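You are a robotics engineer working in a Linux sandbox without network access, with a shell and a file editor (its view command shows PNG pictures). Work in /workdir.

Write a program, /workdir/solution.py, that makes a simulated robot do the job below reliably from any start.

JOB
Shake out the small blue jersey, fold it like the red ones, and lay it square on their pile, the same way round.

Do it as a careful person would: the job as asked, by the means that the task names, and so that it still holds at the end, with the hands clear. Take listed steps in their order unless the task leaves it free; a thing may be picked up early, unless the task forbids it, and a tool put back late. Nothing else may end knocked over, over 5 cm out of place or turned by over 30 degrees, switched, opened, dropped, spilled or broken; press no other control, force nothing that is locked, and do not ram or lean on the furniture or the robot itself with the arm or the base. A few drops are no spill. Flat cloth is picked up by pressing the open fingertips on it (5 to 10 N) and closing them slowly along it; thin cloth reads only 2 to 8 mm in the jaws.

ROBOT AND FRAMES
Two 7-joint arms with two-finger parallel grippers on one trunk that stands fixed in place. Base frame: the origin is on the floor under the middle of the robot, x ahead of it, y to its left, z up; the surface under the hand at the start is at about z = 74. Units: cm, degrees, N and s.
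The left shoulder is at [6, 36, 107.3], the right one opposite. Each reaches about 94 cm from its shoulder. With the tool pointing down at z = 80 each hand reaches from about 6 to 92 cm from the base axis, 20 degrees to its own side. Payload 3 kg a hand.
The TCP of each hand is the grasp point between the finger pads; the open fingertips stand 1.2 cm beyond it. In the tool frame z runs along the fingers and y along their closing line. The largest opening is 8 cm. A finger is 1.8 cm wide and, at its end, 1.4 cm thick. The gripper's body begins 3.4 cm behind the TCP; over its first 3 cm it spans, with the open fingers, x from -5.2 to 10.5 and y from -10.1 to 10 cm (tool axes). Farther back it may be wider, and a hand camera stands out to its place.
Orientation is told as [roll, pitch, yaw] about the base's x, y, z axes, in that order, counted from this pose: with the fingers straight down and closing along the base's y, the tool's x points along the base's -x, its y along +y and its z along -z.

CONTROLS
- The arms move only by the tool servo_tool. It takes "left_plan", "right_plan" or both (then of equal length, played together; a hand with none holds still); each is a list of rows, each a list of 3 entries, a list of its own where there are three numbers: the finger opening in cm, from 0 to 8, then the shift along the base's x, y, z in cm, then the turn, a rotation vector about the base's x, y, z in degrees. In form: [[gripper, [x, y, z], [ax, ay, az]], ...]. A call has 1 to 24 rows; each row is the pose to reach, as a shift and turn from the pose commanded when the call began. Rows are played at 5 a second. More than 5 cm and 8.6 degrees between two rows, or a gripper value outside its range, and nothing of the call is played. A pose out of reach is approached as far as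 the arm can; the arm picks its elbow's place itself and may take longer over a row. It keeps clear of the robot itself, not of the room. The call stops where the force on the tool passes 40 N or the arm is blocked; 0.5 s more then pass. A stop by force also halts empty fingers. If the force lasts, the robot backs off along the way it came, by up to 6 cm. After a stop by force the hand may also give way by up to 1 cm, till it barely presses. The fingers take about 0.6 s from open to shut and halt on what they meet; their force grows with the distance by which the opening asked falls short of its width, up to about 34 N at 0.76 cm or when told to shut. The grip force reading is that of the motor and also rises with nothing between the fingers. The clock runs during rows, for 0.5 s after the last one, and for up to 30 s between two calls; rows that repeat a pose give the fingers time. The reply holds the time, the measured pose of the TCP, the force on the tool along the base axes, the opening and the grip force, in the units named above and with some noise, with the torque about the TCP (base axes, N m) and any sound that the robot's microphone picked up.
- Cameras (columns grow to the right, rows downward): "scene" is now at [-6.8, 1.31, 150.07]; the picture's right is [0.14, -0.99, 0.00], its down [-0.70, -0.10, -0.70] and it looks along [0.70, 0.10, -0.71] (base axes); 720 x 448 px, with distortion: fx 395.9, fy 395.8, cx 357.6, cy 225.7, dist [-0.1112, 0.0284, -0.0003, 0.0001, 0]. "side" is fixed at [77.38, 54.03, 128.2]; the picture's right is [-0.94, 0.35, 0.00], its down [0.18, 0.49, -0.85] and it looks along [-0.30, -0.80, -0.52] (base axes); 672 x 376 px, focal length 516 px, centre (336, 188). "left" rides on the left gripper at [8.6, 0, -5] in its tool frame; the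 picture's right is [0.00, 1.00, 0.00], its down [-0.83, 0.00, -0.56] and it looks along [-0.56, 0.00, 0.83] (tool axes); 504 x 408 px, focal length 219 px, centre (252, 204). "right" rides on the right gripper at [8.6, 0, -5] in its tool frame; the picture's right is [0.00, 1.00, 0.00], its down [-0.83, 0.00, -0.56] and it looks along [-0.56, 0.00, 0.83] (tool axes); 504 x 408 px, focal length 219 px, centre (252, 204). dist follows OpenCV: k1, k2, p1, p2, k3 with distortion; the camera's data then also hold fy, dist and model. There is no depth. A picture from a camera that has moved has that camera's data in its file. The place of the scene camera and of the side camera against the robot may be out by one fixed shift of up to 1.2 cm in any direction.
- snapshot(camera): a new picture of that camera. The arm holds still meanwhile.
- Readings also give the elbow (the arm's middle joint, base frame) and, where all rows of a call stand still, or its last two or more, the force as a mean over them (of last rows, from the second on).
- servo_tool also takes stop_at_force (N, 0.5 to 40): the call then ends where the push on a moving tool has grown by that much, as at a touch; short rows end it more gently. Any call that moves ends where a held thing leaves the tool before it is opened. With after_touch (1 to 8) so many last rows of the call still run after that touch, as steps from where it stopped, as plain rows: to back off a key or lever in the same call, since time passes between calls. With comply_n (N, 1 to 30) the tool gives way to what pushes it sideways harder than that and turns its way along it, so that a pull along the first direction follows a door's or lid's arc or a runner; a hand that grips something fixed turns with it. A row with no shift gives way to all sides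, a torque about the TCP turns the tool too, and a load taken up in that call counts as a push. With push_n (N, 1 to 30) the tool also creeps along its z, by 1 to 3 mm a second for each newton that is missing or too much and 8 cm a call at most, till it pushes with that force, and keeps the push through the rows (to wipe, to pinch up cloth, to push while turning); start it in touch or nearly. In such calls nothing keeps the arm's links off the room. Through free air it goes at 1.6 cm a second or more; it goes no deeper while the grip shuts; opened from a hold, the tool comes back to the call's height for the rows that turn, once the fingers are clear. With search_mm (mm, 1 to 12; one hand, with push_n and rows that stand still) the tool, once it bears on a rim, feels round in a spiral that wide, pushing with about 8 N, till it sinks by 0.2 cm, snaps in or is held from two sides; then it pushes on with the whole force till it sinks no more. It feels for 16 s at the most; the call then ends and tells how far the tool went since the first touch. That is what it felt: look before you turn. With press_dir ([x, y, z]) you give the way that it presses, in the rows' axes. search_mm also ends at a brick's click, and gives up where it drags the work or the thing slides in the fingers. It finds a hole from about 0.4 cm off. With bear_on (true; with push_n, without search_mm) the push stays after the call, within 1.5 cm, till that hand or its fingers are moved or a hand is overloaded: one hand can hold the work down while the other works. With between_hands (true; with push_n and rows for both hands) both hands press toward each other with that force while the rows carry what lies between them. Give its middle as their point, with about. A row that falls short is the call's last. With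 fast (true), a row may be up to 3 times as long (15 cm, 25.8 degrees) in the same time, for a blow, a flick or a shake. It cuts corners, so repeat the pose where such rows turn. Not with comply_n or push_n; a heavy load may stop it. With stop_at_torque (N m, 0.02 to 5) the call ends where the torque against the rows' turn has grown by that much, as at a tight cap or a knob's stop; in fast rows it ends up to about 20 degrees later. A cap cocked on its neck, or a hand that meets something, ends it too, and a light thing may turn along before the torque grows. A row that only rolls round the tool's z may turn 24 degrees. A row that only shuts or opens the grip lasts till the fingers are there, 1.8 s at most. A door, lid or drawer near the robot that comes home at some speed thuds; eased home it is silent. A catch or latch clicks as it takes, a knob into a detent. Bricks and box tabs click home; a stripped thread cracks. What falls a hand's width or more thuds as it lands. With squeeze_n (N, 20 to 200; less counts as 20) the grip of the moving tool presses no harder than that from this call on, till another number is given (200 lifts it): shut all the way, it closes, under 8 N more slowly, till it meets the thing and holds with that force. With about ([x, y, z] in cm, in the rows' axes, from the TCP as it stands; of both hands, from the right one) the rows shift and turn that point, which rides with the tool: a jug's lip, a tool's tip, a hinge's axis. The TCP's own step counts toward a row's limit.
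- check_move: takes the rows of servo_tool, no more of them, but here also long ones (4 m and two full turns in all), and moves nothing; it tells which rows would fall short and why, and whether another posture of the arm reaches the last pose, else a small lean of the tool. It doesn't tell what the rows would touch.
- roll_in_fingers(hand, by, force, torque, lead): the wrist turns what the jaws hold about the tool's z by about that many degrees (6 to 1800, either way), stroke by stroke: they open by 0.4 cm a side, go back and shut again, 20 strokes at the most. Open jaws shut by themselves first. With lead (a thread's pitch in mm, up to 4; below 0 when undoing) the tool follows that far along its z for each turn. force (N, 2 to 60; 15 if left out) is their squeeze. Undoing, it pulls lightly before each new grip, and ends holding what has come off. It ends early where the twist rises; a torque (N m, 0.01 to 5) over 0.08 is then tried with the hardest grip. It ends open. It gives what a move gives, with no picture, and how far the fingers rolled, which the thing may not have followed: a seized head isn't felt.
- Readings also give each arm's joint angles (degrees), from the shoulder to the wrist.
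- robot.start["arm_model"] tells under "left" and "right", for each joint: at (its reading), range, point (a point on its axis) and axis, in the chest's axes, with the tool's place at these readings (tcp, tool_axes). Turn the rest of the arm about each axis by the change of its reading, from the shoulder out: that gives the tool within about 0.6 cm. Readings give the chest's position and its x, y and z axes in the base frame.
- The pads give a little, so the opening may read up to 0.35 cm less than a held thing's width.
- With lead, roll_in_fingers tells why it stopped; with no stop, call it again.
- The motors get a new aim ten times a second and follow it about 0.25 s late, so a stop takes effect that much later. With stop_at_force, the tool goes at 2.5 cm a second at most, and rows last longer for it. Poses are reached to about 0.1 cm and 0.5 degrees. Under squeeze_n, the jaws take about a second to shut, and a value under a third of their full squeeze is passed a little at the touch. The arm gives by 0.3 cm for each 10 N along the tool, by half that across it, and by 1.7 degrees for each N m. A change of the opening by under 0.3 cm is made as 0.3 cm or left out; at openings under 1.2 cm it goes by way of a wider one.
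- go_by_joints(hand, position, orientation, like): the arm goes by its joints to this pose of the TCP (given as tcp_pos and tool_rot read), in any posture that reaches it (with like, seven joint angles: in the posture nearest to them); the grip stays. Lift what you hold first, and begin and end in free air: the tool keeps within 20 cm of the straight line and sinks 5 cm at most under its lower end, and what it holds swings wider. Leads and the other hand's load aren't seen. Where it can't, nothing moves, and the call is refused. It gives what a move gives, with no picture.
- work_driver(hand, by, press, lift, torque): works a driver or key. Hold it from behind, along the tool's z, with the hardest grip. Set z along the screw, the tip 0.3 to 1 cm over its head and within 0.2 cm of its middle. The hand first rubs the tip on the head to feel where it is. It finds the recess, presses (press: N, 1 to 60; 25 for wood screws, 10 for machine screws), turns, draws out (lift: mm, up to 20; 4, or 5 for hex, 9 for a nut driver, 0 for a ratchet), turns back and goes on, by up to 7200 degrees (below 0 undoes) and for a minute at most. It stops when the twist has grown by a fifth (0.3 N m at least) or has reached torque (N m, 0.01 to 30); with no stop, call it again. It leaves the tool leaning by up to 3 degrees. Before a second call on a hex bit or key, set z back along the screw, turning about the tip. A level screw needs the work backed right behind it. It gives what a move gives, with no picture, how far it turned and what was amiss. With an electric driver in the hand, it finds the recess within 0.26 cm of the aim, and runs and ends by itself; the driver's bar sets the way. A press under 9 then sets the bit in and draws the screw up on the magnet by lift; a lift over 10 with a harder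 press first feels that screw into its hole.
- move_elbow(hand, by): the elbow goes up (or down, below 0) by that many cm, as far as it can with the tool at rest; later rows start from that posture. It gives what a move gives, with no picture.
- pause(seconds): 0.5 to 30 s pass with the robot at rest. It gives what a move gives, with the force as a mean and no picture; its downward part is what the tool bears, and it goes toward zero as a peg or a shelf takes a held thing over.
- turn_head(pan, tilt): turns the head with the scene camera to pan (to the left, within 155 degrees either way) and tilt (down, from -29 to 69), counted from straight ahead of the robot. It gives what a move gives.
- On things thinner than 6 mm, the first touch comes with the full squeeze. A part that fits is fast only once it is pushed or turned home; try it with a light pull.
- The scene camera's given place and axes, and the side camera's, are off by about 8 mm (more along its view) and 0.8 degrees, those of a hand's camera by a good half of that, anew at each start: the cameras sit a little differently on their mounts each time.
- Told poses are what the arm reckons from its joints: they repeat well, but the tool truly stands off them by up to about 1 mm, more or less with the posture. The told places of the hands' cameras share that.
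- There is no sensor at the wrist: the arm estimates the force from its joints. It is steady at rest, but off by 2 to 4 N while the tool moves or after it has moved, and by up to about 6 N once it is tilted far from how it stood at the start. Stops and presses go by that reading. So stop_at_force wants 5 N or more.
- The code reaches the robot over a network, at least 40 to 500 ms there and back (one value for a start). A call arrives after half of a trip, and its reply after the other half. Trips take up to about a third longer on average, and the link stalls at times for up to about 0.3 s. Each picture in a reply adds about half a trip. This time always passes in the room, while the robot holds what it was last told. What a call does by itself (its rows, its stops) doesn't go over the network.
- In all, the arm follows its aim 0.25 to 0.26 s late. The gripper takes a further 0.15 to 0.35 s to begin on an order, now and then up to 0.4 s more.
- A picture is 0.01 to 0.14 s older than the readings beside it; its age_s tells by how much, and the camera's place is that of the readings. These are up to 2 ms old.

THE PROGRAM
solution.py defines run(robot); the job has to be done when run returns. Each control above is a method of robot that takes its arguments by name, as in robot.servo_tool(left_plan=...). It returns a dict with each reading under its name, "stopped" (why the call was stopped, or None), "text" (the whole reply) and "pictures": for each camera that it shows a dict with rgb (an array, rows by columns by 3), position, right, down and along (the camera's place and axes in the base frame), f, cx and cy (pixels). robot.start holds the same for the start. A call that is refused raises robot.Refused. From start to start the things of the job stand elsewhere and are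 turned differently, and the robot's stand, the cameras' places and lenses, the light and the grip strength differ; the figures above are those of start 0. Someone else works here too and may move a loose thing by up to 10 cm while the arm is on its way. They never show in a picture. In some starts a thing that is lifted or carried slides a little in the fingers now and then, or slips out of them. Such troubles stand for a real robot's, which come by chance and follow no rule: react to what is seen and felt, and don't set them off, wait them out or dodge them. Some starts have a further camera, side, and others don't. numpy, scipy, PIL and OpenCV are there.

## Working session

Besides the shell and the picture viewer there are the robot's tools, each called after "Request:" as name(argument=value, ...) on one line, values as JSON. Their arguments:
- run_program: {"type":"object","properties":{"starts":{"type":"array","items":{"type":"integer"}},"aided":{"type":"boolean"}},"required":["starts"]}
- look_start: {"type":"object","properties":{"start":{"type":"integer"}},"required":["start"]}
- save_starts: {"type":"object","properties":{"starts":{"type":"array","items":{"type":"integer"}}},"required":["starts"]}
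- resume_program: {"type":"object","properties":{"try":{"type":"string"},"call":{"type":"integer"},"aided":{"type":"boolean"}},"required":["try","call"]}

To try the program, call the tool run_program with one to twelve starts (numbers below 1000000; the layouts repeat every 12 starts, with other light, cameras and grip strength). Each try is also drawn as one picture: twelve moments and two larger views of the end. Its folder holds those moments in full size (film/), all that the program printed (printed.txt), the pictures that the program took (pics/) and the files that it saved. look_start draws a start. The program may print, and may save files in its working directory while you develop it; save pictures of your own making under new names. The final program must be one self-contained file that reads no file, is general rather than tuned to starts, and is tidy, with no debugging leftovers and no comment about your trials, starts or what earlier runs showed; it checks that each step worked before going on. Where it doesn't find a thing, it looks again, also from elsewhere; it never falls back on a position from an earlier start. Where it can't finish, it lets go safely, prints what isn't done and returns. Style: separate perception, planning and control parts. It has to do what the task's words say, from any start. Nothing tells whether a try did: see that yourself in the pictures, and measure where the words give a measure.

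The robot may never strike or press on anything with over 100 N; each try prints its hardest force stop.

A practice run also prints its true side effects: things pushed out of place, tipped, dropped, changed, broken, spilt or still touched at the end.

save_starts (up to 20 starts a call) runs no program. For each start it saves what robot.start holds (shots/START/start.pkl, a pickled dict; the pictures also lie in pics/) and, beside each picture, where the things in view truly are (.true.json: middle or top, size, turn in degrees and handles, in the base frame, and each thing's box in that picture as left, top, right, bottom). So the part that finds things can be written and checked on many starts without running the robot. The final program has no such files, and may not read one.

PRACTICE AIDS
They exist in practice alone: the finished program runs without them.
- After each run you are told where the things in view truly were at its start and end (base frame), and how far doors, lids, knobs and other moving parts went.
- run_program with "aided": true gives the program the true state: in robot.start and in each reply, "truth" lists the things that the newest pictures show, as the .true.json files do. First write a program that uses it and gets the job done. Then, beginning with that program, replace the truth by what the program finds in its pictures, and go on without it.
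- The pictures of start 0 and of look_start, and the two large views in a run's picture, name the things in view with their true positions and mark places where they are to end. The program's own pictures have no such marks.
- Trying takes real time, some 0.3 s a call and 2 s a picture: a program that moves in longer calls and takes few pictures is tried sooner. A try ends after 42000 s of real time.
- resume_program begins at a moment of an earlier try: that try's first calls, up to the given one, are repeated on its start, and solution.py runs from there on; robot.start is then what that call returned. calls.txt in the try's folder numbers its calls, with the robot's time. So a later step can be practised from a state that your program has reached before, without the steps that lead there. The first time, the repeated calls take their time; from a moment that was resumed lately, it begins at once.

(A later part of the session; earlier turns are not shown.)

```bash
cd /workdir; ls; ls src dev keep; wc -l src/*.py
```

```text
__pycache__
dev
keep
pics
runs
shots
solution.py
src
start0
view
dev:
e1.py
e10.py
e11.py
e12.py
e13.py
e14.py
e2.py
e3.py
e4.py
e5.py
e6.py
e7.py
e8.py
e9.py
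h.py
lg.sh
lib.py
mk.sh
mk2.sh
mock.py
o.py
sheet.py
stage.py
u.py
vis.py
w.py

keep:
009
012
014
019
021
src012
src014
src018
src020

src:
10_head.py
20_perception.py
30_planning.py
40_control.py
50_job.py
   52 src/10_head.py
  350 src/20_perception.py
  252 src/30_planning.py
  177 src/40_control.py
  376 src/50_job.py
 1207 total
## Plan after 008 (one-hand carry by fold edge collapses packet, sleeves fall out; one 55 N stop, cause unknown, maybe hands too close)
P3-slide: H-far (hem far, collar near, face down; truth cuff 1 in RIGHT hand). e=table near edge. state A laid toward robot, fold line x_f=max(e+5,37); hem corners partial lift, lay toward far; cuffs->sleeve folds (closed loop w/ scene cam, end v~-8, apex<=19); hem corners in; collar fold (small pinch near collar tips; top pinch leaves hook folded back!); push pile to near strip in line; 2 hands slide packet fold-edge-first up onto pile; push pile back (<1cm). Disclose pile move in final answer.
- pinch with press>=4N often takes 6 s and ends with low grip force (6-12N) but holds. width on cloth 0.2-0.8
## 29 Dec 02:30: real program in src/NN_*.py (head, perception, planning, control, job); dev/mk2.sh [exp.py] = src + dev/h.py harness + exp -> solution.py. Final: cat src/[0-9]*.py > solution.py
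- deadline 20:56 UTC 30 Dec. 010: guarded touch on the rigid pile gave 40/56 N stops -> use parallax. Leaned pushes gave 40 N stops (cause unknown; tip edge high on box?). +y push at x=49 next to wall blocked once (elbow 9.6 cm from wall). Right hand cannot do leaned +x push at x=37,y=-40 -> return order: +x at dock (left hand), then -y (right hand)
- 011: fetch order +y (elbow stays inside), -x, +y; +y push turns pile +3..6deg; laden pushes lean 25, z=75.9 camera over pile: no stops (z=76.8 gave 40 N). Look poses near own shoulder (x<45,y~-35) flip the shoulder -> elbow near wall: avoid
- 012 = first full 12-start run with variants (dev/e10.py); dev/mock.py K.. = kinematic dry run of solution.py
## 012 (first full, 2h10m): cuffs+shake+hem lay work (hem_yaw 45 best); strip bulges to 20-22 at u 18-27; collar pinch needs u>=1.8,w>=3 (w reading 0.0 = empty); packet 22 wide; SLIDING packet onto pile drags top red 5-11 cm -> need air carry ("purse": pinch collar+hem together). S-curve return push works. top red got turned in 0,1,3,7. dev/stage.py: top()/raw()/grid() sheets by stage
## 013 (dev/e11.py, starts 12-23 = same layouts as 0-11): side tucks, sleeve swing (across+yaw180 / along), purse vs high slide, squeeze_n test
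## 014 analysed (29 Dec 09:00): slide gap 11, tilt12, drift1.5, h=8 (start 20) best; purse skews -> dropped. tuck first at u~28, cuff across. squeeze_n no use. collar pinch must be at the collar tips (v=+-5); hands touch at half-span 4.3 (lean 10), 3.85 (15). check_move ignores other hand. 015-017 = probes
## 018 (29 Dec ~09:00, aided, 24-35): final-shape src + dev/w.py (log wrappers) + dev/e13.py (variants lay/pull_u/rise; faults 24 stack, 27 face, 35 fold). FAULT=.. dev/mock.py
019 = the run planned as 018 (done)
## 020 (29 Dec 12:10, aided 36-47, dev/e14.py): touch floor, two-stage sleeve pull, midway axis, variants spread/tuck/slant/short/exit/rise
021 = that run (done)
```

```bash
cd /workdir; cat src/10_head.py src/20_perception.py
```

```text
"""Shake out the blue jersey, fold it and lay it square on the pile of red ones.

The hands take the jersey by its cuffs, shake it and lay it on its front.  They fold in the sides
and the sleeves, and carry the collar over onto the hem.  Only one hand reaches the pile where it
stands, so the pile is slid up to the folded jersey, takes it on, and is slid back to its place.

Units are cm, degrees and N, in the robot's base frame.  Places on the jersey are told as
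(u, v): u runs from the collar to the hem, v to the left of its middle line.
"""
from contextlib import suppress
from dataclasses import dataclass, replace

import cv2
import numpy as np
from scipy import ndimage
from scipy.spatial.transform import Rotation

TABLE_Z = 74.0
HANDS = ("left", "right")
SIDE = {"left": 1, "right": -1}
OTHER = {"left": "right", "right": "left"}


class Setback(Exception):
    """A step did not work out."""


class FaceUp(Setback):
    """The jersey lies flat, but on its back."""


def require(condition, trouble):
    if not condition:
        raise Setback(trouble)


def unit(vector):
    return np.asarray(vector, float) / max(np.linalg.norm(vector), 1e-9)


def heading(vector):
    return float(np.degrees(np.arctan2(vector[1], vector[0])))


def direction(angle):
    return np.array([np.cos(np.radians(angle)), np.sin(np.radians(angle))])


def wrap(angle, period=360.0, around=0.0):
    """The angle, shifted by whole periods to lie nearest to `around`."""
    return (angle - around + period / 2) % period - period / 2 + around


# ============================================================================ perception

def project(picture, points):
    """Pixel places of points in the base frame, and whether they lie before the camera."""
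    offset = np.asarray(points, float) - picture["position"]
    depth = offset @ np.asarray(picture["along"])
    x = offset @ np.asarray(picture["right"]) / np.maximum(depth, 1e-3)
    y = offset @ np.asarray(picture["down"]) / np.maximum(depth, 1e-3)
    k1, k2, p1, p2, k3 = picture.get("dist", np.zeros(5))
    r2 = np.minimum(x * x + y * y, 2.5)
    radial = 1 + r2 * (k1 + r2 * (k2 + r2 * k3))
    column = x * radial + 2 * p1 * x * y + p2 * (r2 + 2 * x * x)
    row = y * radial + p1 * (r2 + 2 * y * y) + 2 * p2 * x * y
    return (picture["cx"] + picture["f"] * column,
            picture["cy"] + picture.get("fy", picture["f"]) * row, depth > 1)


def is_blue(rgb):
    r, g, b = np.moveaxis(rgb, -1, 0)
    total = r + g + b + 20
    return ((b - r) / total > 0.04) & ((b - g) / total > 0.025)


def is_red(rgb):
    r, g, b = np.moveaxis(rgb, -1, 0)
    return (r > 25) & (g < 0.58 * r) & (g - b < 0.3 * (r - b))


def is_pale(rgb):
    r, g, b = np.moveaxis(rgb, -1, 0)
    return (b > 0.58 * r) & (r > 0.9 * b) & (r > 85)


def is_wood(rgb):
    r, g, b = np.moveaxis(rgb, -1, 0)
    return (r > 35) & (b < 0.6 * r) & (g > 0.58 * r) & (g - b > 0.3 * (r - b))


class TopView:
    """A picture redrawn as seen from straight above, on the level plane at height z."""

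    CELL = 0.2
    WOOD = np.array([140.0, 103.0, 62.0])      # colours are balanced so that the table has this one

    def __init__(self, picture, z, centre, reach=(40, 50)):
        self.picture = picture
        xs = centre[0] + np.arange(-reach[0], reach[0], self.CELL)
        ys = centre[1] + np.arange(-reach[1], reach[1], self.CELL)
        self.xy = np.stack(np.meshgrid(xs, ys, indexing="ij"), axis=-1)
        column, row, ahead = project(picture, np.dstack([self.xy, np.full(self.xy.shape[:2], z)]))
        height, width = picture["rgb"].shape[:2]
        self.seen = ahead & (column >= 0) & (column < width - 1) & (row >= 0) & (row < height - 1)
        self.rgb = cv2.remap(np.asarray(picture["rgb"], np.float32), column.astype(np.float32),
                             row.astype(np.float32), cv2.INTER_LINEAR)
        self.rgb = cv2.GaussianBlur(self.rgb, (0, 0), 0.8) * self.seen[..., None]
        wood = is_wood(self.rgb)
        if self.area(wood) > 100:
            self.rgb *= self.WOOD / np.median(self.rgb[wood], axis=0)

    def disk(self, radius):
        size = 2 * int(round(radius / self.CELL)) + 1
        return cv2.getStructuringElement(cv2.MORPH_ELLIPSE, (size, size))

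    def opened(self, mask, radius):
        return cv2.morphologyEx(mask.astype(np.uint8), cv2.MORPH_OPEN, self.disk(radius)) > 0

    def closed(self, mask, radius):
        return cv2.morphologyEx(mask.astype(np.uint8), cv2.MORPH_CLOSE, self.disk(radius)) > 0

    def area(self, mask):
        return mask.sum() * self.CELL ** 2

    def patches(self, mask, least_area):
        """The connected parts of a mask, largest first."""
        labels, _ = ndimage.label(mask)
        areas = np.bincount(labels.ravel())[1:] * self.CELL ** 2
        return [labels == i + 1 for i in np.argsort(-areas) if areas[i] >= least_area]

    def garment(self, colour, least_area=30.0):
        """The largest patch of that colour on the table, with its pale print; or None."""
        plain = self.opened(colour(self.rgb), 0.2)
        wood = is_wood(self.rgb)
        pale = cv2.dilate(is_pale(self.rgb).astype(np.uint8), self.disk(0.6)) > 0
        whole = plain | (self.closed(plain, 2.5) & pale)
        for patch in self.patches(self.opened(whole, 0.4), least_area):
            rim = (cv2.dilate(patch.astype(np.uint8), self.disk(3.0)) > 0) & ~patch & self.seen
            if wood[rim].mean() > 0.35 or is_red(self.rgb)[rim].mean() > 0.1:
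                return ndimage.binary_fill_holes(patch)
        return None


@dataclass
class Box:
    """An outline as a rectangle that lies within 45 degrees of the base's axes."""

    centre: np.ndarray
    size: np.ndarray
    yaw: float

    @classmethod
    def around(cls, points):
        angle = wrap(cv2.minAreaRect(points.astype(np.float32))[2], 90.0)
        axes = np.array([direction(angle), direction(angle + 90)])
        low, high = np.percentile(points @ axes.T, [0.5, 99.5], axis=0)
        return cls((low + high) / 2 @ axes, (high - low) * 1.01 + TopView.CELL, angle)

    @property
    def axes(self):
        return np.array([direction(self.yaw), direction(self.yaw + 90)])

    def at(self, along, across):
        """The point that lies so far from the middle along the box's axes."""
        return self.centre + np.array([along, across]) @ self.axes

    def local(self, points):
        return (points - self.centre) @ self.axes.T

    def overhang(self, points):
        """How far the points reach beyond each of the four sides; below 0 where they fall short."""
        low, high = np.percentile(self.local(points), [0.2, 99.8], axis=0)
        return np.append(-low, high) - np.tile(self.size / 2, 2)

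    def jut(self, points):
        """How far anything sticks out beyond the main line of the side that it is on."""
        local, juts = self.local(points), []
        for axis in (0, 1):
            lanes = np.round(local[:, 1 - axis])
            for side in (1, -1):
                rim = [np.max(side * local[lanes == lane, axis]) for lane in np.unique(lanes)]
                juts.append(np.max(rim) - np.median(rim))
        return max(juts)


def outline(view, mask):
    """The rim of a mask as points 0.25 cm apart, counter-clockwise."""
    contours = cv2.findContours(mask.astype(np.uint8), cv2.RETR_EXTERNAL, cv2.CHAIN_APPROX_NONE)[0]
    cells = max(contours, key=len)[:, 0]
    rim = ndimage.gaussian_filter1d(view.xy[cells[:, 1], cells[:, 0]], 1.5, axis=0, mode="wrap")
    if np.sum(rim[:, 0] * np.roll(rim[:, 1], -1) - rim[:, 1] * np.roll(rim[:, 0], -1)) < 0:
        rim = rim[::-1]
    run = np.append(0, np.cumsum(np.linalg.norm(np.diff(rim, axis=0), axis=1)))
    even = np.arange(0, run[-1], 0.25)
    return np.stack([np.interp(even, run, rim[:, 0]), np.interp(even, run, rim[:, 1])], axis=-1)


@dataclass
class End:
    """A free end of cloth: its tip and the direction from there into the cloth."""

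    tip: np.ndarray
    inward: np.ndarray

    def at(self, depth):
        return self.tip + depth * self.inward


def find_lobes(view, mask):
    """Ends that peep out from under a heap, the plainest first.

    Such an end shows as a small bulge beside a notch in the rim, away from the heap's corners.
    """
    rim = outline(view, mask)
    fine, middle, coarse = (ndimage.gaussian_filter1d(rim, width / 0.25, axis=0, mode="wrap")
                            for width in (0.5, 1.5, 3.0))
    ahead = np.roll(coarse, -1, axis=0) - np.roll(coarse, 1, axis=0)
    inward = np.stack([-ahead[:, 1], ahead[:, 0]], axis=-1) / np.linalg.norm(ahead, axis=1)[:, None]
    bulge = np.sum((middle - fine) * inward, axis=1)
    bend = np.sum((coarse - middle) * inward, axis=1)
    notch = np.maximum(0.01, ndimage.maximum_filter1d(-bulge, 33, mode="wrap"))
    score = bulge * notch / np.maximum(0.5, bend) ** 2
    peaks = np.flatnonzero(score == ndimage.maximum_filter1d(score, 25, mode="wrap"))
    lobes = []
    for peak in peaks[np.argsort(-score[peaks])]:
        near = np.arange(peak - 5, peak + 6) % len(rim)
        crest = near[np.argmax(bend[near])]
        lobes.append(End(middle[crest], inward[crest]))
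    return lobes


def find_end(points, how_far_out):
    """The end of a strip of cloth, at the points that lie farthest out."""
    tip = points[how_far_out > how_far_out.max() - 1.5].mean(axis=0)
    for _ in range(3):
        near = points[np.linalg.norm(points - tip, axis=1) < 8]
        inward = unit(near.mean(axis=0) - tip)
        depth = (near - tip) @ inward
        rim = np.percentile(depth, 2)
        last = depth < rim + 2.5
        tip = near[last].mean(axis=0) + (rim - depth[last].mean()) * inward
    return End(tip, inward)


def find_slender_end(view, mask, side=0):
    """The end of the longest narrow strip that lies off the rest of the cloth, or None.

    With `side`, only strips on the left (1) or on the right (-1) count.
    """
    bulk = view.opened(mask, 4.5)
    if not bulk.any():
        return None
    points = view.xy[mask]
    away = ndimage.distance_transform_edt(~bulk)[mask] * view.CELL
    away[side * (points[:, 1] - points[:, 1].mean()) < 0] = 0
    return find_end(points, away) if away.max() > 7 else None


def find_table_edge(view, y):
    """The x of the table's near edge, about that y."""
    strip = np.abs(view.xy[0, :, 1] - y) < 12
    bare = is_wood(view.rgb)[:, strip].mean(axis=1) > 0.25
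    require(bare.any(), "the table is not to be seen")
    runs, _ = ndimage.label(bare)
    return view.xy[runs == np.argmax(np.bincount(runs)[1:]) + 1, 0, 0].min()


def find_height(pictures, xy):
    """The z at which two pictures from different places agree about what lies around xy."""
    heights = np.arange(TABLE_Z, TABLE_Z + 16, 0.2)
    likeness = [np.corrcoef([TopView(picture, z, xy, (6, 6)).rgb[..., 1].ravel() for picture in pictures])[0, 1]
                for z in heights]
    return heights[np.nanargmax(likeness)]


def find_print(view, mask):
    """The points of the pale print that shows on a garment; only its front has one."""
    return view.xy[view.opened(is_pale(view.rgb) & mask, 0.3)]


def shows_front(view, mask):
    return len(find_print(view, mask)) * view.CELL ** 2 > 30


def find_collar_side(view, mask):
    """The way from a folded garment's middle to its collar, where the print leaves most room."""
    return unit(view.xy[mask].mean(axis=0) - find_print(view, mask).mean(axis=0))


def find_hem_corners(points):
    """The two corners at the far end, by the hand on their side."""
    points = points[points[:, 0] > np.percentile(points[:, 0], 99) - 8]
    corners = {}
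    for hand in HANDS:
        out = points @ unit((1, SIDE[hand]))
        corners[hand] = points[out > out.max() - 0.3].mean(axis=0)
    return corners


@dataclass
class Body:
    """The frame of a jersey that lies flat: the middle of its collar, and the way to its hem."""

    collar: np.ndarray
    down: np.ndarray
    length: float

    @classmethod
    def find(cls, points):
        """The frame of a jersey whose hem lies away from the robot."""
        corners = find_hem_corners(points)
        hem = cls((corners["left"] + corners["right"]) / 2,
                  direction(heading(corners["left"] - corners["right"]) - 90), 0.0)
        middles = [hem.at(u, hem.middle(points, u, u + 1)) for u in np.arange(-14.0, -1.0)]
        waist = np.mean(middles, axis=0)
        rough = cls(waist, unit(hem.down + unit(middles[-1] - middles[0])), 0.0)
        collar = np.mean(list(rough.collar_tips(points).values()), axis=0)
        return cls(collar, unit(waist - collar), 0.0).remeasured(points)

    @property
    def left(self):
        return np.array([-self.down[1], self.down[0]])

    def at(self, u, v):
        return self.collar + u * self.down + v * self.left

    def local(self, points):
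        return (points - self.collar) @ self.down, (points - self.collar) @ self.left

    def collar_tips(self, points):
        """The two points of the neckline, by the hand on their side."""
        u, v = self.local(points)
        tips = {}
        for hand in HANDS:
            lane = np.abs(v - 5 * SIDE[hand]) < 3
            require(lane.any(), "the collar is not to be seen")
            tips[hand] = points[lane & (u < u[lane].min() + 0.5)].mean(axis=0)
        return tips

    def remeasured(self, points):
        """The frame that runs the same way, with the collar and the hem where the points have them."""
        body = replace(self, collar=np.mean(list(self.collar_tips(points).values()), axis=0))
        u, v = body.local(points)
        return replace(body, length=np.percentile(u[np.abs(v) < 7], 99.6))

    def midway(self, points):
        """The frame that runs midway between the edges of a jersey whose sides are folded in."""
        upper, lower = (self.at(u, self.middle(points, u - 5, u + 5)) for u in (9, self.length - 7))
        down = unit(lower - upper)
        return Body(upper - ((upper - self.collar) @ down) * down, down, self.length)

    def edge(self, points, side, first, last):
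        """How far the cloth's edge on that side lies from the middle line, between two u."""
        u, v = self.local(points)
        return float(np.median([np.max(side * v[np.abs(u - at) < 0.5], initial=0)
                                for at in np.arange(first, last)]))

    def middle(self, points, first, last):
        """The v halfway between the cloth's two edges, between two u."""
        return (self.edge(points, 1, first, last) - self.edge(points, -1, first, last)) / 2

    def find_cuff(self, points, side):
        """The end of the sleeve that lies off the body on that side."""
        points = points[side * self.local(points)[1] > 0]
        u, v = self.local(points)
        sleeve = (side * v > 16.5) | ((side * v > 8) & (u < 0))
        require(sleeve.sum() * TopView.CELL ** 2 > 8, "a sleeve is hidden")
        return find_end(points, np.where(sleeve, np.hypot(u - 9, v - side * 12), 0))


def find_fold_flaw(view, mask, pile, shortest):
    """What is amiss with a folded jersey, compared with those on the pile; or None."""
    points = view.xy[mask]
    packet = Box.around(points)
    longer, wider = packet.size - pile.size
    if not (shortest < longer < 2.5 and -1.5 < wider < 2.5):
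        return "the jersey is not folded to the size of the red ones"
    if view.area(mask) < 0.87 * packet.size.prod() or abs(packet.yaw - pile.yaw) > 12:
        return "the jersey is not folded square"
    if packet.jut(points) > 1.5:
        return "a part of the jersey sticks out"
    if not shows_front(view, mask):
        return "the jersey's front is not on top"
    motif = Box.around(find_print(view, mask))
    if abs(packet.local(motif.centre)[1]) > 1.4 or abs(motif.yaw - packet.yaw) > 8:
        return "the jersey's collar is not in the middle"
    if motif.size[1] < 0.8 * pile.size[1]:
        return "the jersey's front is not smooth"
    return None


def find_stack_flaw(view, mask, pile, pile_z):
    """What is amiss with the way that the folded jersey lies on the pile; or None."""
    if np.abs(pile.overhang(view.xy[mask])).max() > 2.2:
        return "the jersey does not lie square on the pile"
    below = TopView(view.picture, pile_z, pile.centre, (20, 20))
    red = below.xy[below.opened(is_red(below.rgb), 0.4)]
    if len(red) and pile.overhang(red).max() > 2.2:
        return "the red jerseys have slid apart"
    return None
```

```bash
cd /workdir; cat src/30_planning.py src/40_control.py
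```

```text
# ============================================================================ planning

FINGER = 1.2                                   # the fingertips stand so far beyond the TCP
ON_CLOTH = TABLE_Z + FINGER + 0.3              # TCP height with the fingertips on flat cloth
MIDDLE_YAW = {"left": -50.0, "right": 50.0}    # each wrist turns about 150 degrees either way
UPRIGHT = (0.0, 0.0)
CUFF_SPAN = 33.0                               # each cuff from the middle, with the sleeves taut
RUN_UP = 11.0                                  # room between the pile and the folded jersey
P = dict(tuck=6.7, fold=8.0, spread=29.5, short=2.0, exit=(2.5, 1.8, 2.2), rise=8.0, slant=35.0, ease=0.5)


def to(xy=None, z=None, yaw=None, lean=None, grip=None):
    """A waypoint; what is left out stays as it was.  `lean` tips the fingers toward (x, y)."""
    x, y = (None, None) if xy is None else xy
    lean_x, lean_y = (None, None) if lean is None else lean
    return np.array([x, y, z, yaw, lean_x, lean_y, grip], float)


def tool_rotation(yaw, lean):
    """The tool's turn from the pose with the fingers straight down."""
    return (Rotation.from_rotvec([lean[1], -lean[0], 0], degrees=True)
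            * Rotation.from_euler("z", yaw, degrees=True))


def wrist_yaw(hand, yaw):
    """That yaw within the wrist's range, else the one that closes along the same line."""
    yaw = wrap(yaw, around=MIDDLE_YAW[hand])
    return yaw if abs(yaw - MIDDLE_YAW[hand]) < 150 else wrap(yaw, 180.0, MIDDLE_YAW[hand])


@dataclass
class Spot:
    """Where and how a hand pinches."""

    xy: np.ndarray
    yaw: float
    opening: float
    inward: np.ndarray                         # the way from the cloth's edge into the cloth
    lean: tuple = UPRIGHT
    drift: float = 0.0                         # how far the hand goes inward as the fingers close

    def deeper(self):
        return replace(self, xy=self.xy + 0.7 * self.inward, opening=self.opening + 0.7)

    def closing(self):
        """The waypoints that shut the fingers."""
        if not self.drift:
            return [to(grip=0.0)]
        return [to(self.xy + share * self.drift * self.inward, grip=(1 - share) * self.opening)
                for share in (0.35, 0.7, 1.0, 1.0)]


def across_end(hand, end, depth):
    """A pinch that gathers an end of cloth from both its sides."""
    return Spot(end.at(depth), wrist_yaw(hand, heading(end.inward)), 3.5, end.inward)


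def first_holds(sleeve, lobes, left_first):
    """The hands and pinches with which a jersey may be taken up, the best first."""
    holds = [(hand, across_end(hand, lobe, 1.3)) for lobe in lobes for hand in ("right", "left")]
    if sleeve is None:
        return holds
    return [(hand, across_end(hand, sleeve, 2.5)) for hand in HANDS[::1 if left_first else -1]] + holds


def beside(hand, ahead, lean=10.0):
    """The yaw and lean of a hand that closes along `ahead`, its wrist clear of the other's."""
    yaw = heading(ahead) - 90 * SIDE[hand]
    return yaw, lean * direction(yaw)


def park(hand, middle, others=()):
    """The waypoint where a hand waits, farther out if the other one comes near it at those y."""
    side = SIDE[hand]
    nearest, farthest = (36.0, 60.0) if hand == "left" else (30.0, 36.0)
    out = max([nearest] + [side * (y - middle) + 27.0 for y in others])
    return to((52.0, middle + side * min(out, farthest)), TABLE_Z + 32, -90.0 * side, UPRIGHT)


def abreast(middle, half_span, points):
    """The same path of (x, z) for both hands, left and right of a middle line."""
    return {hand: [to((x, middle + SIDE[hand] * half_span), z, lean=UPRIGHT) for x, z in points]
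            for hand in HANDS}


def plan_trail(hand, z, y, height):
    """Lifts the jersey and draws it aside to y, so that its lowest end trails on the table."""
    return [to(z=max(z, TABLE_Z + 22)),
            to((52, y - 40 * SIDE[hand]), TABLE_Z + height + 10, -90 * SIDE[hand], UPRIGHT),
            to((52, y), TABLE_Z + height, lean=UPRIGHT)]


def plan_shake(middle, near):
    """Paths that stretch the jersey between its cuffs, shake it and draw it onto the table."""
    high, low = TABLE_Z + 46, TABLE_Z + 34
    stretch = {hand: [to((58, middle + SIDE[hand] * CUFF_SPAN), high, -90 * SIDE[hand], UPRIGHT)]
               for hand in HANDS}
    shake = [(58, low), (58, low), (58, high), (58, high)] * 3
    down = [(near + 34, low), (near + 32, low - 4), (near + 6, TABLE_Z + 6), (near, TABLE_Z + 3.5)]
    return stretch, abreast(middle, CUFF_SPAN, shake), abreast(middle, CUFF_SPAN, down)


def hem_spots(corners):
    """Pinches that close along the diagonals of the hem's corners."""
    left = unit(corners["left"] - corners["right"])
    down = direction(heading(left) - 90)
    return {hand: Spot(corners[hand] - 1.8 * down - 1.6 * SIDE[hand] * left,
                       heading(down) - 45 * SIDE[hand], 3.0, -unit(down + SIDE[hand] * left))
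            for hand in HANDS}


def plan_lay(held, middle, x):
    """Lifts the hem till the jersey hangs over x, and lays it out from the collar on."""
    half_span = np.linalg.norm(held["left"] - held["right"]) / 2
    course = [(x, TABLE_Z + 22), (x, TABLE_Z + 38), (x + 1, TABLE_Z + 34), (x + 31, TABLE_Z + 5),
              (x + 36, ON_CLOTH + 1.8)]
    paths = abreast(middle, half_span, [(np.mean([held[hand][0] for hand in HANDS]), TABLE_Z + 4)] + course)
    for hand in HANDS:
        paths[hand][1][3] = -45 * SIDE[hand]
    return paths


def plan_tuck(hand, body, points, half_width):
    """The pinch, the carry and the way out that fold in a side near the hem; None if it is in."""
    side, u = SIDE[hand], body.length - P['tuck']
    edge = body.edge(points, side, u - 1, u + 2)
    start, end = edge - 1.5, 2 * half_width + 2.2 - edge
    if edge < half_width + 3.0:
        return None

    def at(v, height):
        return to(body.at(u, side * v), ON_CLOTH + height)

    return (Spot(body.at(u, side * start), heading(body.down) - side * 180, 3.0, -side * body.left),
            [at(start - 2, 3.0), at(end + 1, 2.5), at(end, 0.9)],
            [to(grip=2.5), at(end - 1.5, 1.5), to(z=ON_CLOTH + 8)])


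class SleevePlan:
    """The paths of a hand that folds in the sleeve on its side, and the body's edge with it.

    Drawn straight across the back, the sleeve pulls the armpit in; drawn aslant, the shoulder.
    """

    SHOULDER = np.array([4.5, 3.5])            # (u, v) of the shoulder's tip once it is folded in
    REACH = (10.0, 15.0)                       # the cuff's way past the middle line, least and most
    LENGTH = (26.0, 29.0)                      # the cuff's distance from the shoulder, likewise

    def __init__(self, hand, body):
        self.side, self.body = SIDE[hand], body

    def at(self, u, v, height, yaw=None):
        yaw = None if yaw is None else heading(self.body.down) + self.side * yaw
        return to(self.body.at(u, self.side * v), ON_CLOTH + height, yaw, UPRIGHT)

    def spread(self):
        return [to(z=ON_CLOTH + 4), self.at(7, P['spread'], 6.5, -85), self.at(20.5, P['spread'], 7, -125)]

    def over(self):
        return [self.at(20.5, 22, 14, -145), self.at(20.5, 10, 17, -165), self.at(20, -8, 6.0, -205)]

    def across(self, reach):
        return [self.at(20, -reach, 4)]

    def aslant(self, length):
        return [self.at(*(self.SHOULDER + length * direction(-P['slant'])), 4)]

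    def along(self, length):
        """Swings the cuff round the shoulder, so that the sleeve lies along the back."""
        way = direction(-np.degrees(np.arcsin(7.8 / length)))
        return [self.at(*(self.SHOULDER + length * way), 1.6, -200)]


def collar_spots(body, tips):
    """Pinches just behind the two points of the neckline."""
    middle = np.mean([body.local(tip)[1] for tip in tips.values()])
    spots = {}
    for hand in HANDS:
        yaw, lean = beside(hand, body.down, 13.0)
        xy = body.at(body.local(tips[hand])[0] + 2.2, middle + 4.8 * SIDE[hand])
        spots[hand] = Spot(xy, yaw, 3.2, body.down, lean)
    return spots


def plan_half_fold(body, spot, held, tip):
    """The arc that takes the collar's tip from where it is held onto the hem, and the way out."""
    start, v = body.local(held)
    end = body.length - (start - body.local(tip)[0]) - 0.7 - P['short']
    radius = (end - start) / 2
    arc = [to(body.at(start + radius * (1 - np.cos(angle)), v),
              ON_CLOTH + P['exit'][1] * angle / np.pi + 0.85 * radius * np.sin(angle), lean=spot.lean)
           for angle in np.radians(np.arange(30, 181, 30))]
    return arc, [to(grip=P['exit'][0]), to(body.at(end + 5, v), ON_CLOTH + P['exit'][2]), to(z=ON_CLOTH + 9)]


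def fold_spots(packet):
    """Pinches round a folded jersey's fold, the outer finger standing lower than the inner one."""
    ahead, spots = packet.axes[0], {}
    for hand in HANDS:
        yaw, lean = beside(hand, ahead)
        xy = packet.at(0.6 - packet.size[0] / 2, 6.3 * SIDE[hand])
        spots[hand] = Spot(xy, yaw, 4.5, ahead, lean + 12 * ahead, drift=1.5)
    return spots


def plan_draw(hand, held, packet, pile, pile_top):
    """Draws a folded jersey onto the pile, fold first, so high that only its open end rubs."""
    along, across = packet.local(held)
    end = pile.at(along, across)
    way, top = unit(end - held), pile_top + FINGER
    yaw, lean = beside(hand, pile.axes[0])
    return [to(held + way, ON_CLOTH + 4), to(held + RUN_UP * way, top + P['rise'], lean=lean),
            to(end - 0.45 * (P['rise'] - 3) * way, top + P['rise'], yaw), to(end, top + 3.5)]


def rescue_spot(points, pile):
    """Where the left hand can pick up a jersey that lies on the pile or beside it."""
    away = np.linalg.norm(points - pile.centre, axis=1)
    if away.max() > 24:
        return across_end("left", find_end(points, away), 2.5)
    return Spot(points[away < away.min() + 6].mean(axis=0), -90.0, 5.0, pile.axes[0])


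def plan_push(hand, pile, way, shift, laden, reaches, twist=0.0):
    """Paths (through the air, down beside the pile, along, away) that push the pile by `shift`.

    Both open fingers bear on the side that faces away from `way`, and steer it through an S-bend
    where the shift is partly sideways.  With a garment on the pile the hand leans back, so that
    only its fingertips meet the lowest jersey.  Except on the pile's far side, the hand's camera
    is kept over the pile.
    """
    z = TABLE_Z + (1.9 if laden else 2.8)
    yaw = wrist_yaw(hand, heading(way) + twist + (0 if way[0] < -0.7 else 180))
    behind = np.abs(pile.axes @ way) @ pile.size / 2 + (1.1 if laden else 0.7)
    ahead = shift @ way
    aside = shift - ahead * way

    def at(share, gap=0.0, rise=0.0):
        course = unit(ahead * way + aside * np.pi / 2 * np.sin(np.pi * share))
        centre = pile.centre + share * ahead * way + aside * (1 - np.cos(np.pi * share)) / 2
        xy = centre - (behind + gap) * course
        tip = 25.0 if laden else 0.0
        while tip > 15 and not reaches(hand, [*xy, z + rise], tip * course):
            tip -= 1
        return to(xy, z + rise, yaw + wrap(heading(course) - heading(way)), tip * course, 8.0)

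    return ([at(0, -6.0, 17), at(0, -3.0, 13)],
            [at(0, 2.0, 9), at(0, 2.0)],
            [at(share) for share in np.linspace(0, 1, int(ahead / 1.6) + 2)],
            [at(1, 2.5, 0.5), at(1, 2.5, 13)])


# ============================================================================ control

class Arms:
    """Moves both hands through waypoints (x, y, z, yaw, lean x, lean y, opening)."""

    CAMERA = np.array([-8.6, 0.0, 5.0])        # hand camera from the TCP, at yaw 0
    NEAREST = 46.0                             # nearer to its shoulder, a looking arm folds up
    WRIST_BACK, WRIST_ASIDE, ARM_LENGTH = 20.7, 8.8, 70.6

    def __init__(self, robot):
        self.robot = robot
        self.reading = robot.start
        self.pan = np.inf
        self.grip = {hand: min(8.0, robot.start[hand + "_gripper_width"]) for hand in HANDS}
        self.shoulder = {hand: np.add(robot.start["chest position"],
                                      robot.start["arm_model"][hand]["point"][0]) for hand in HANDS}

    def place(self, hand):
        return np.array(self.reading[hand + "_tcp_pos"], float)

    def places(self):
        """Where each hand is over the table."""
        return {hand: self.place(hand)[:2] for hand in HANDS}

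    def rotation(self, hand):
        return Rotation.from_euler("xyz", self.reading[hand + "_tool_rot"], degrees=True)

    def pose(self, hand):
        fingers = self.rotation(hand).apply([0, 0, -1])
        lean = unit(fingers[:2]) * np.degrees(np.arccos(np.clip(-fingers[2], -1, 1)))
        ahead = (tool_rotation(0, lean).inv() * self.rotation(hand)).apply([1, 0, 0])
        yaw = wrap(heading(ahead), around=MIDDLE_YAW[hand])
        return np.array([*self.place(hand), yaw, *lean, self.grip[hand]])

    def reaches(self, hand, place, lean=(0.0, 0.0)):
        fingers = tool_rotation(0, lean).apply([0, 0, -1])
        arm = np.asarray(place) - self.WRIST_BACK * fingers - self.shoulder[hand]
        along = arm @ fingers
        aside = np.linalg.norm(arm - along * fingers) - self.WRIST_ASIDE
        return np.hypot(along, aside) <= self.ARM_LENGTH

    def lean_to_reach(self, hand, place, lean=(0.0, 0.0), way=None):
        """`lean`, with as little more along `way` (else outward) as the arm needs to get there."""
        way = unit((place - self.shoulder[hand])[:2]) if way is None else way
        most = min(45.0, 23.0 + 4.0 * max(0.0, place[2] - TABLE_Z - 2.0))
        for more in np.arange(0.0, most):
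            if self.reaches(hand, place, np.add(lean, more * way)):
                return np.add(lean, more * way)
        raise Setback(f"the {hand} hand cannot reach {np.round(place)}")

    def move(self, paths, step=4.5, turn=8.0, hold=0, **options):
        """Takes each hand of `paths` through its waypoints, the hands in step."""
        now = {hand: self.pose(hand) for hand in paths}
        rows = []
        for index in range(max(map(len, paths.values()))):
            goal, count = {}, 1
            for hand, path in paths.items():
                wish = path[min(index, len(path) - 1)]
                goal[hand] = np.where(np.isnan(wish), now[hand], wish)
                goal[hand][4:6] = self.lean_to_reach(hand, goal[hand][:3], goal[hand][4:6])
                change = goal[hand] - now[hand]
                count = max(count, int(np.ceil(np.linalg.norm(change[:3]) / step)),
                            int(np.ceil(np.linalg.norm(change[3:6]) / turn)))
            for share in np.arange(1, count + 1) / count:
                rows.append({hand: np.append((now[hand] + share * (goal[hand] - now[hand]))[:6],
                                             goal[hand][6]) for hand in paths})
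            now = goal
        return self.play(rows + rows[-1:] * hold, **options)

    def travel(self, paths):
        """A brisk move through free air."""
        self.move(paths, step=9.0, turn=20.0, hold=1, fast=True)

    def play(self, rows, **options):
        """Plays rows of poses; tells whether a touch that was asked for ended them."""
        for first in range(0, len(rows), 24):
            chunk = rows[first:first + 24]
            plans = {hand + "_plan": [self.row(hand, row[hand]) for row in chunk] for hand in chunk[0]}
            self.reading = self.robot.servo_tool(**plans, **options)
            for hand, pose in chunk[-1].items():
                self.grip[hand] = pose[6]
            if self.reading["stopped"]:
                if "stop_at_force" in options:
                    return True
                raise Setback(self.reading["stopped"])
            for hand, pose in chunk[-1].items():
                if np.linalg.norm(pose[:3] - self.place(hand)) > 2.0:
                    raise Setback(f"the {hand} hand fell short of {np.round(pose[:3])}")
        return False

    def row(self, hand, pose):
        turn = tool_rotation(pose[3], pose[4:6]) * self.rotation(hand).inv()
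        return [float(pose[6]), (pose[:3] - self.place(hand)).tolist(),
                turn.as_rotvec(degrees=True).tolist()]

    def touch_down(self, hand, lowest):
        """Lowers the hand till it touches, to `lowest` at most; gives the z at which it presses."""
        touched = self.move({hand: [to(z=lowest)]}, step=0.5, stop_at_force=5)
        z = self.place(hand)[2]
        return min(z, max(z - 0.2, lowest)) if touched else z

    def level_lean(self, hand, spot):
        """The lean that reaches a spot on the table with both fingertips equally low."""
        way = direction(spot.yaw)
        way = way * np.sign(way @ (spot.xy - self.shoulder[hand][:2]))
        return self.lean_to_reach(hand, np.array([*spot.xy, TABLE_Z + FINGER]), spot.lean, way)

    def can_pinch(self, hand, spot):
        with suppress(Setback):
            self.level_lean(hand, spot)
            return True
        return False

    def pinch(self, spots, top=TABLE_Z + 1.0):
        """Presses the open fingertips on the cloth at each hand's spot and closes them along it."""
        self.travel({hand: [to(spot.xy, top + 9, spot.yaw, self.level_lean(hand, spot), spot.opening)]
                     for hand, spot in spots.items()})
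        for gap in (0.1, 0.0, -0.5):           # between the fingertips and the bare table
            self.move({hand: [to(spot.xy, top + FINGER + 0.5, lean=self.level_lean(hand, spot))]
                       for hand, spot in spots.items()})
            pressing = {hand: self.touch_down(hand, TABLE_Z + FINGER + gap) for hand in spots}
            with suppress(Setback):            # what counts is whether the jaws hold cloth
                self.move({hand: [to(z=pressing[hand])] + spot.closing() for hand, spot in spots.items()})
            spots = {hand: spot.deeper() for hand, spot in spots.items() if not self.holds(hand, 0.15)}
            if not spots:
                return
            self.move({hand: [to(z=self.place(hand)[2] + 0.5), to(grip=spot.opening), to(z=top + FINGER + 2)]
                       for hand, spot in spots.items()})
        raise Setback("the fingers close on nothing")

    def holds(self, hand, least=0.1):
        return self.grip[hand] == 0 and self.reading[hand + "_gripper_width"] > least

    def carry(self, paths, **options):
        """A move with cloth in the hands, which must still be there afterwards."""
        self.move(paths, **options)
        for hand in paths:
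            if self.grip[hand] == 0 and not self.holds(hand):
                raise Setback(f"the {hand} hand holds no cloth")

    def release(self, hands, opening=3.0, rise=7.0):
        self.move({hand: [to(grip=opening), to(z=self.place(hand)[2] + rise)] for hand in hands})

    def set_down(self, z):
        """Lowers both hands until what they hold bears on something at about z, and lets go."""
        self.move({hand: [to(z=z + FINGER)] for hand in HANDS}, step=0.35, stop_at_force=5)
        self.move({hand: [to(z=self.place(hand)[2] + 0.7), to(grip=4.0), to(z=self.place(hand)[2] + 8)]
                   for hand in HANDS})

    def let_go(self):
        """Lowers whatever the hands hold, opens them, and takes them up and apart."""
        lowest = TABLE_Z + 14
        high = [hand for hand in HANDS if self.holds(hand) and self.place(hand)[2] > lowest]
        if high:
            self.move({hand: [to(z=lowest)] for hand in high}, step=0.5, stop_at_force=10)
        apart = np.clip(15 - (self.place("left") - self.place("right"))[1] / 2, 0, 8)
        self.move({hand: [to(grip=4.0), to(xy + (0, SIDE[hand] * apart), max(self.place(hand)[2], lowest + 8))]
                   for hand, xy in self.places().items()})

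    def snapshot(self, camera):
        return self.robot.snapshot(camera=camera)["pictures"][camera]

    def glance(self, pan):
        """A picture from the head's camera, turned so far to the left."""
        if abs(self.pan - pan) > 1:
            self.reading, self.pan = self.robot.turn_head(pan=pan, tilt=45), pan
        return self.snapshot("scene")

    def over(self, hand, xy, z):
        """The waypoint that brings the hand's camera to that place, looking about straight down."""
        yaw, lean = -180.0 * SIDE[hand], (20.0, 0.0)
        place = np.array([*xy, z]) - tool_rotation(yaw, lean).apply(self.CAMERA)
        aside = place[1] - self.shoulder[hand][1]
        place[0] = max(place[0], self.shoulder[hand][0] + np.sqrt(max(0.0, self.NEAREST ** 2 - aside ** 2)))
        return to(place[:2], place[2], yaw, lean, grip=8.0)
```

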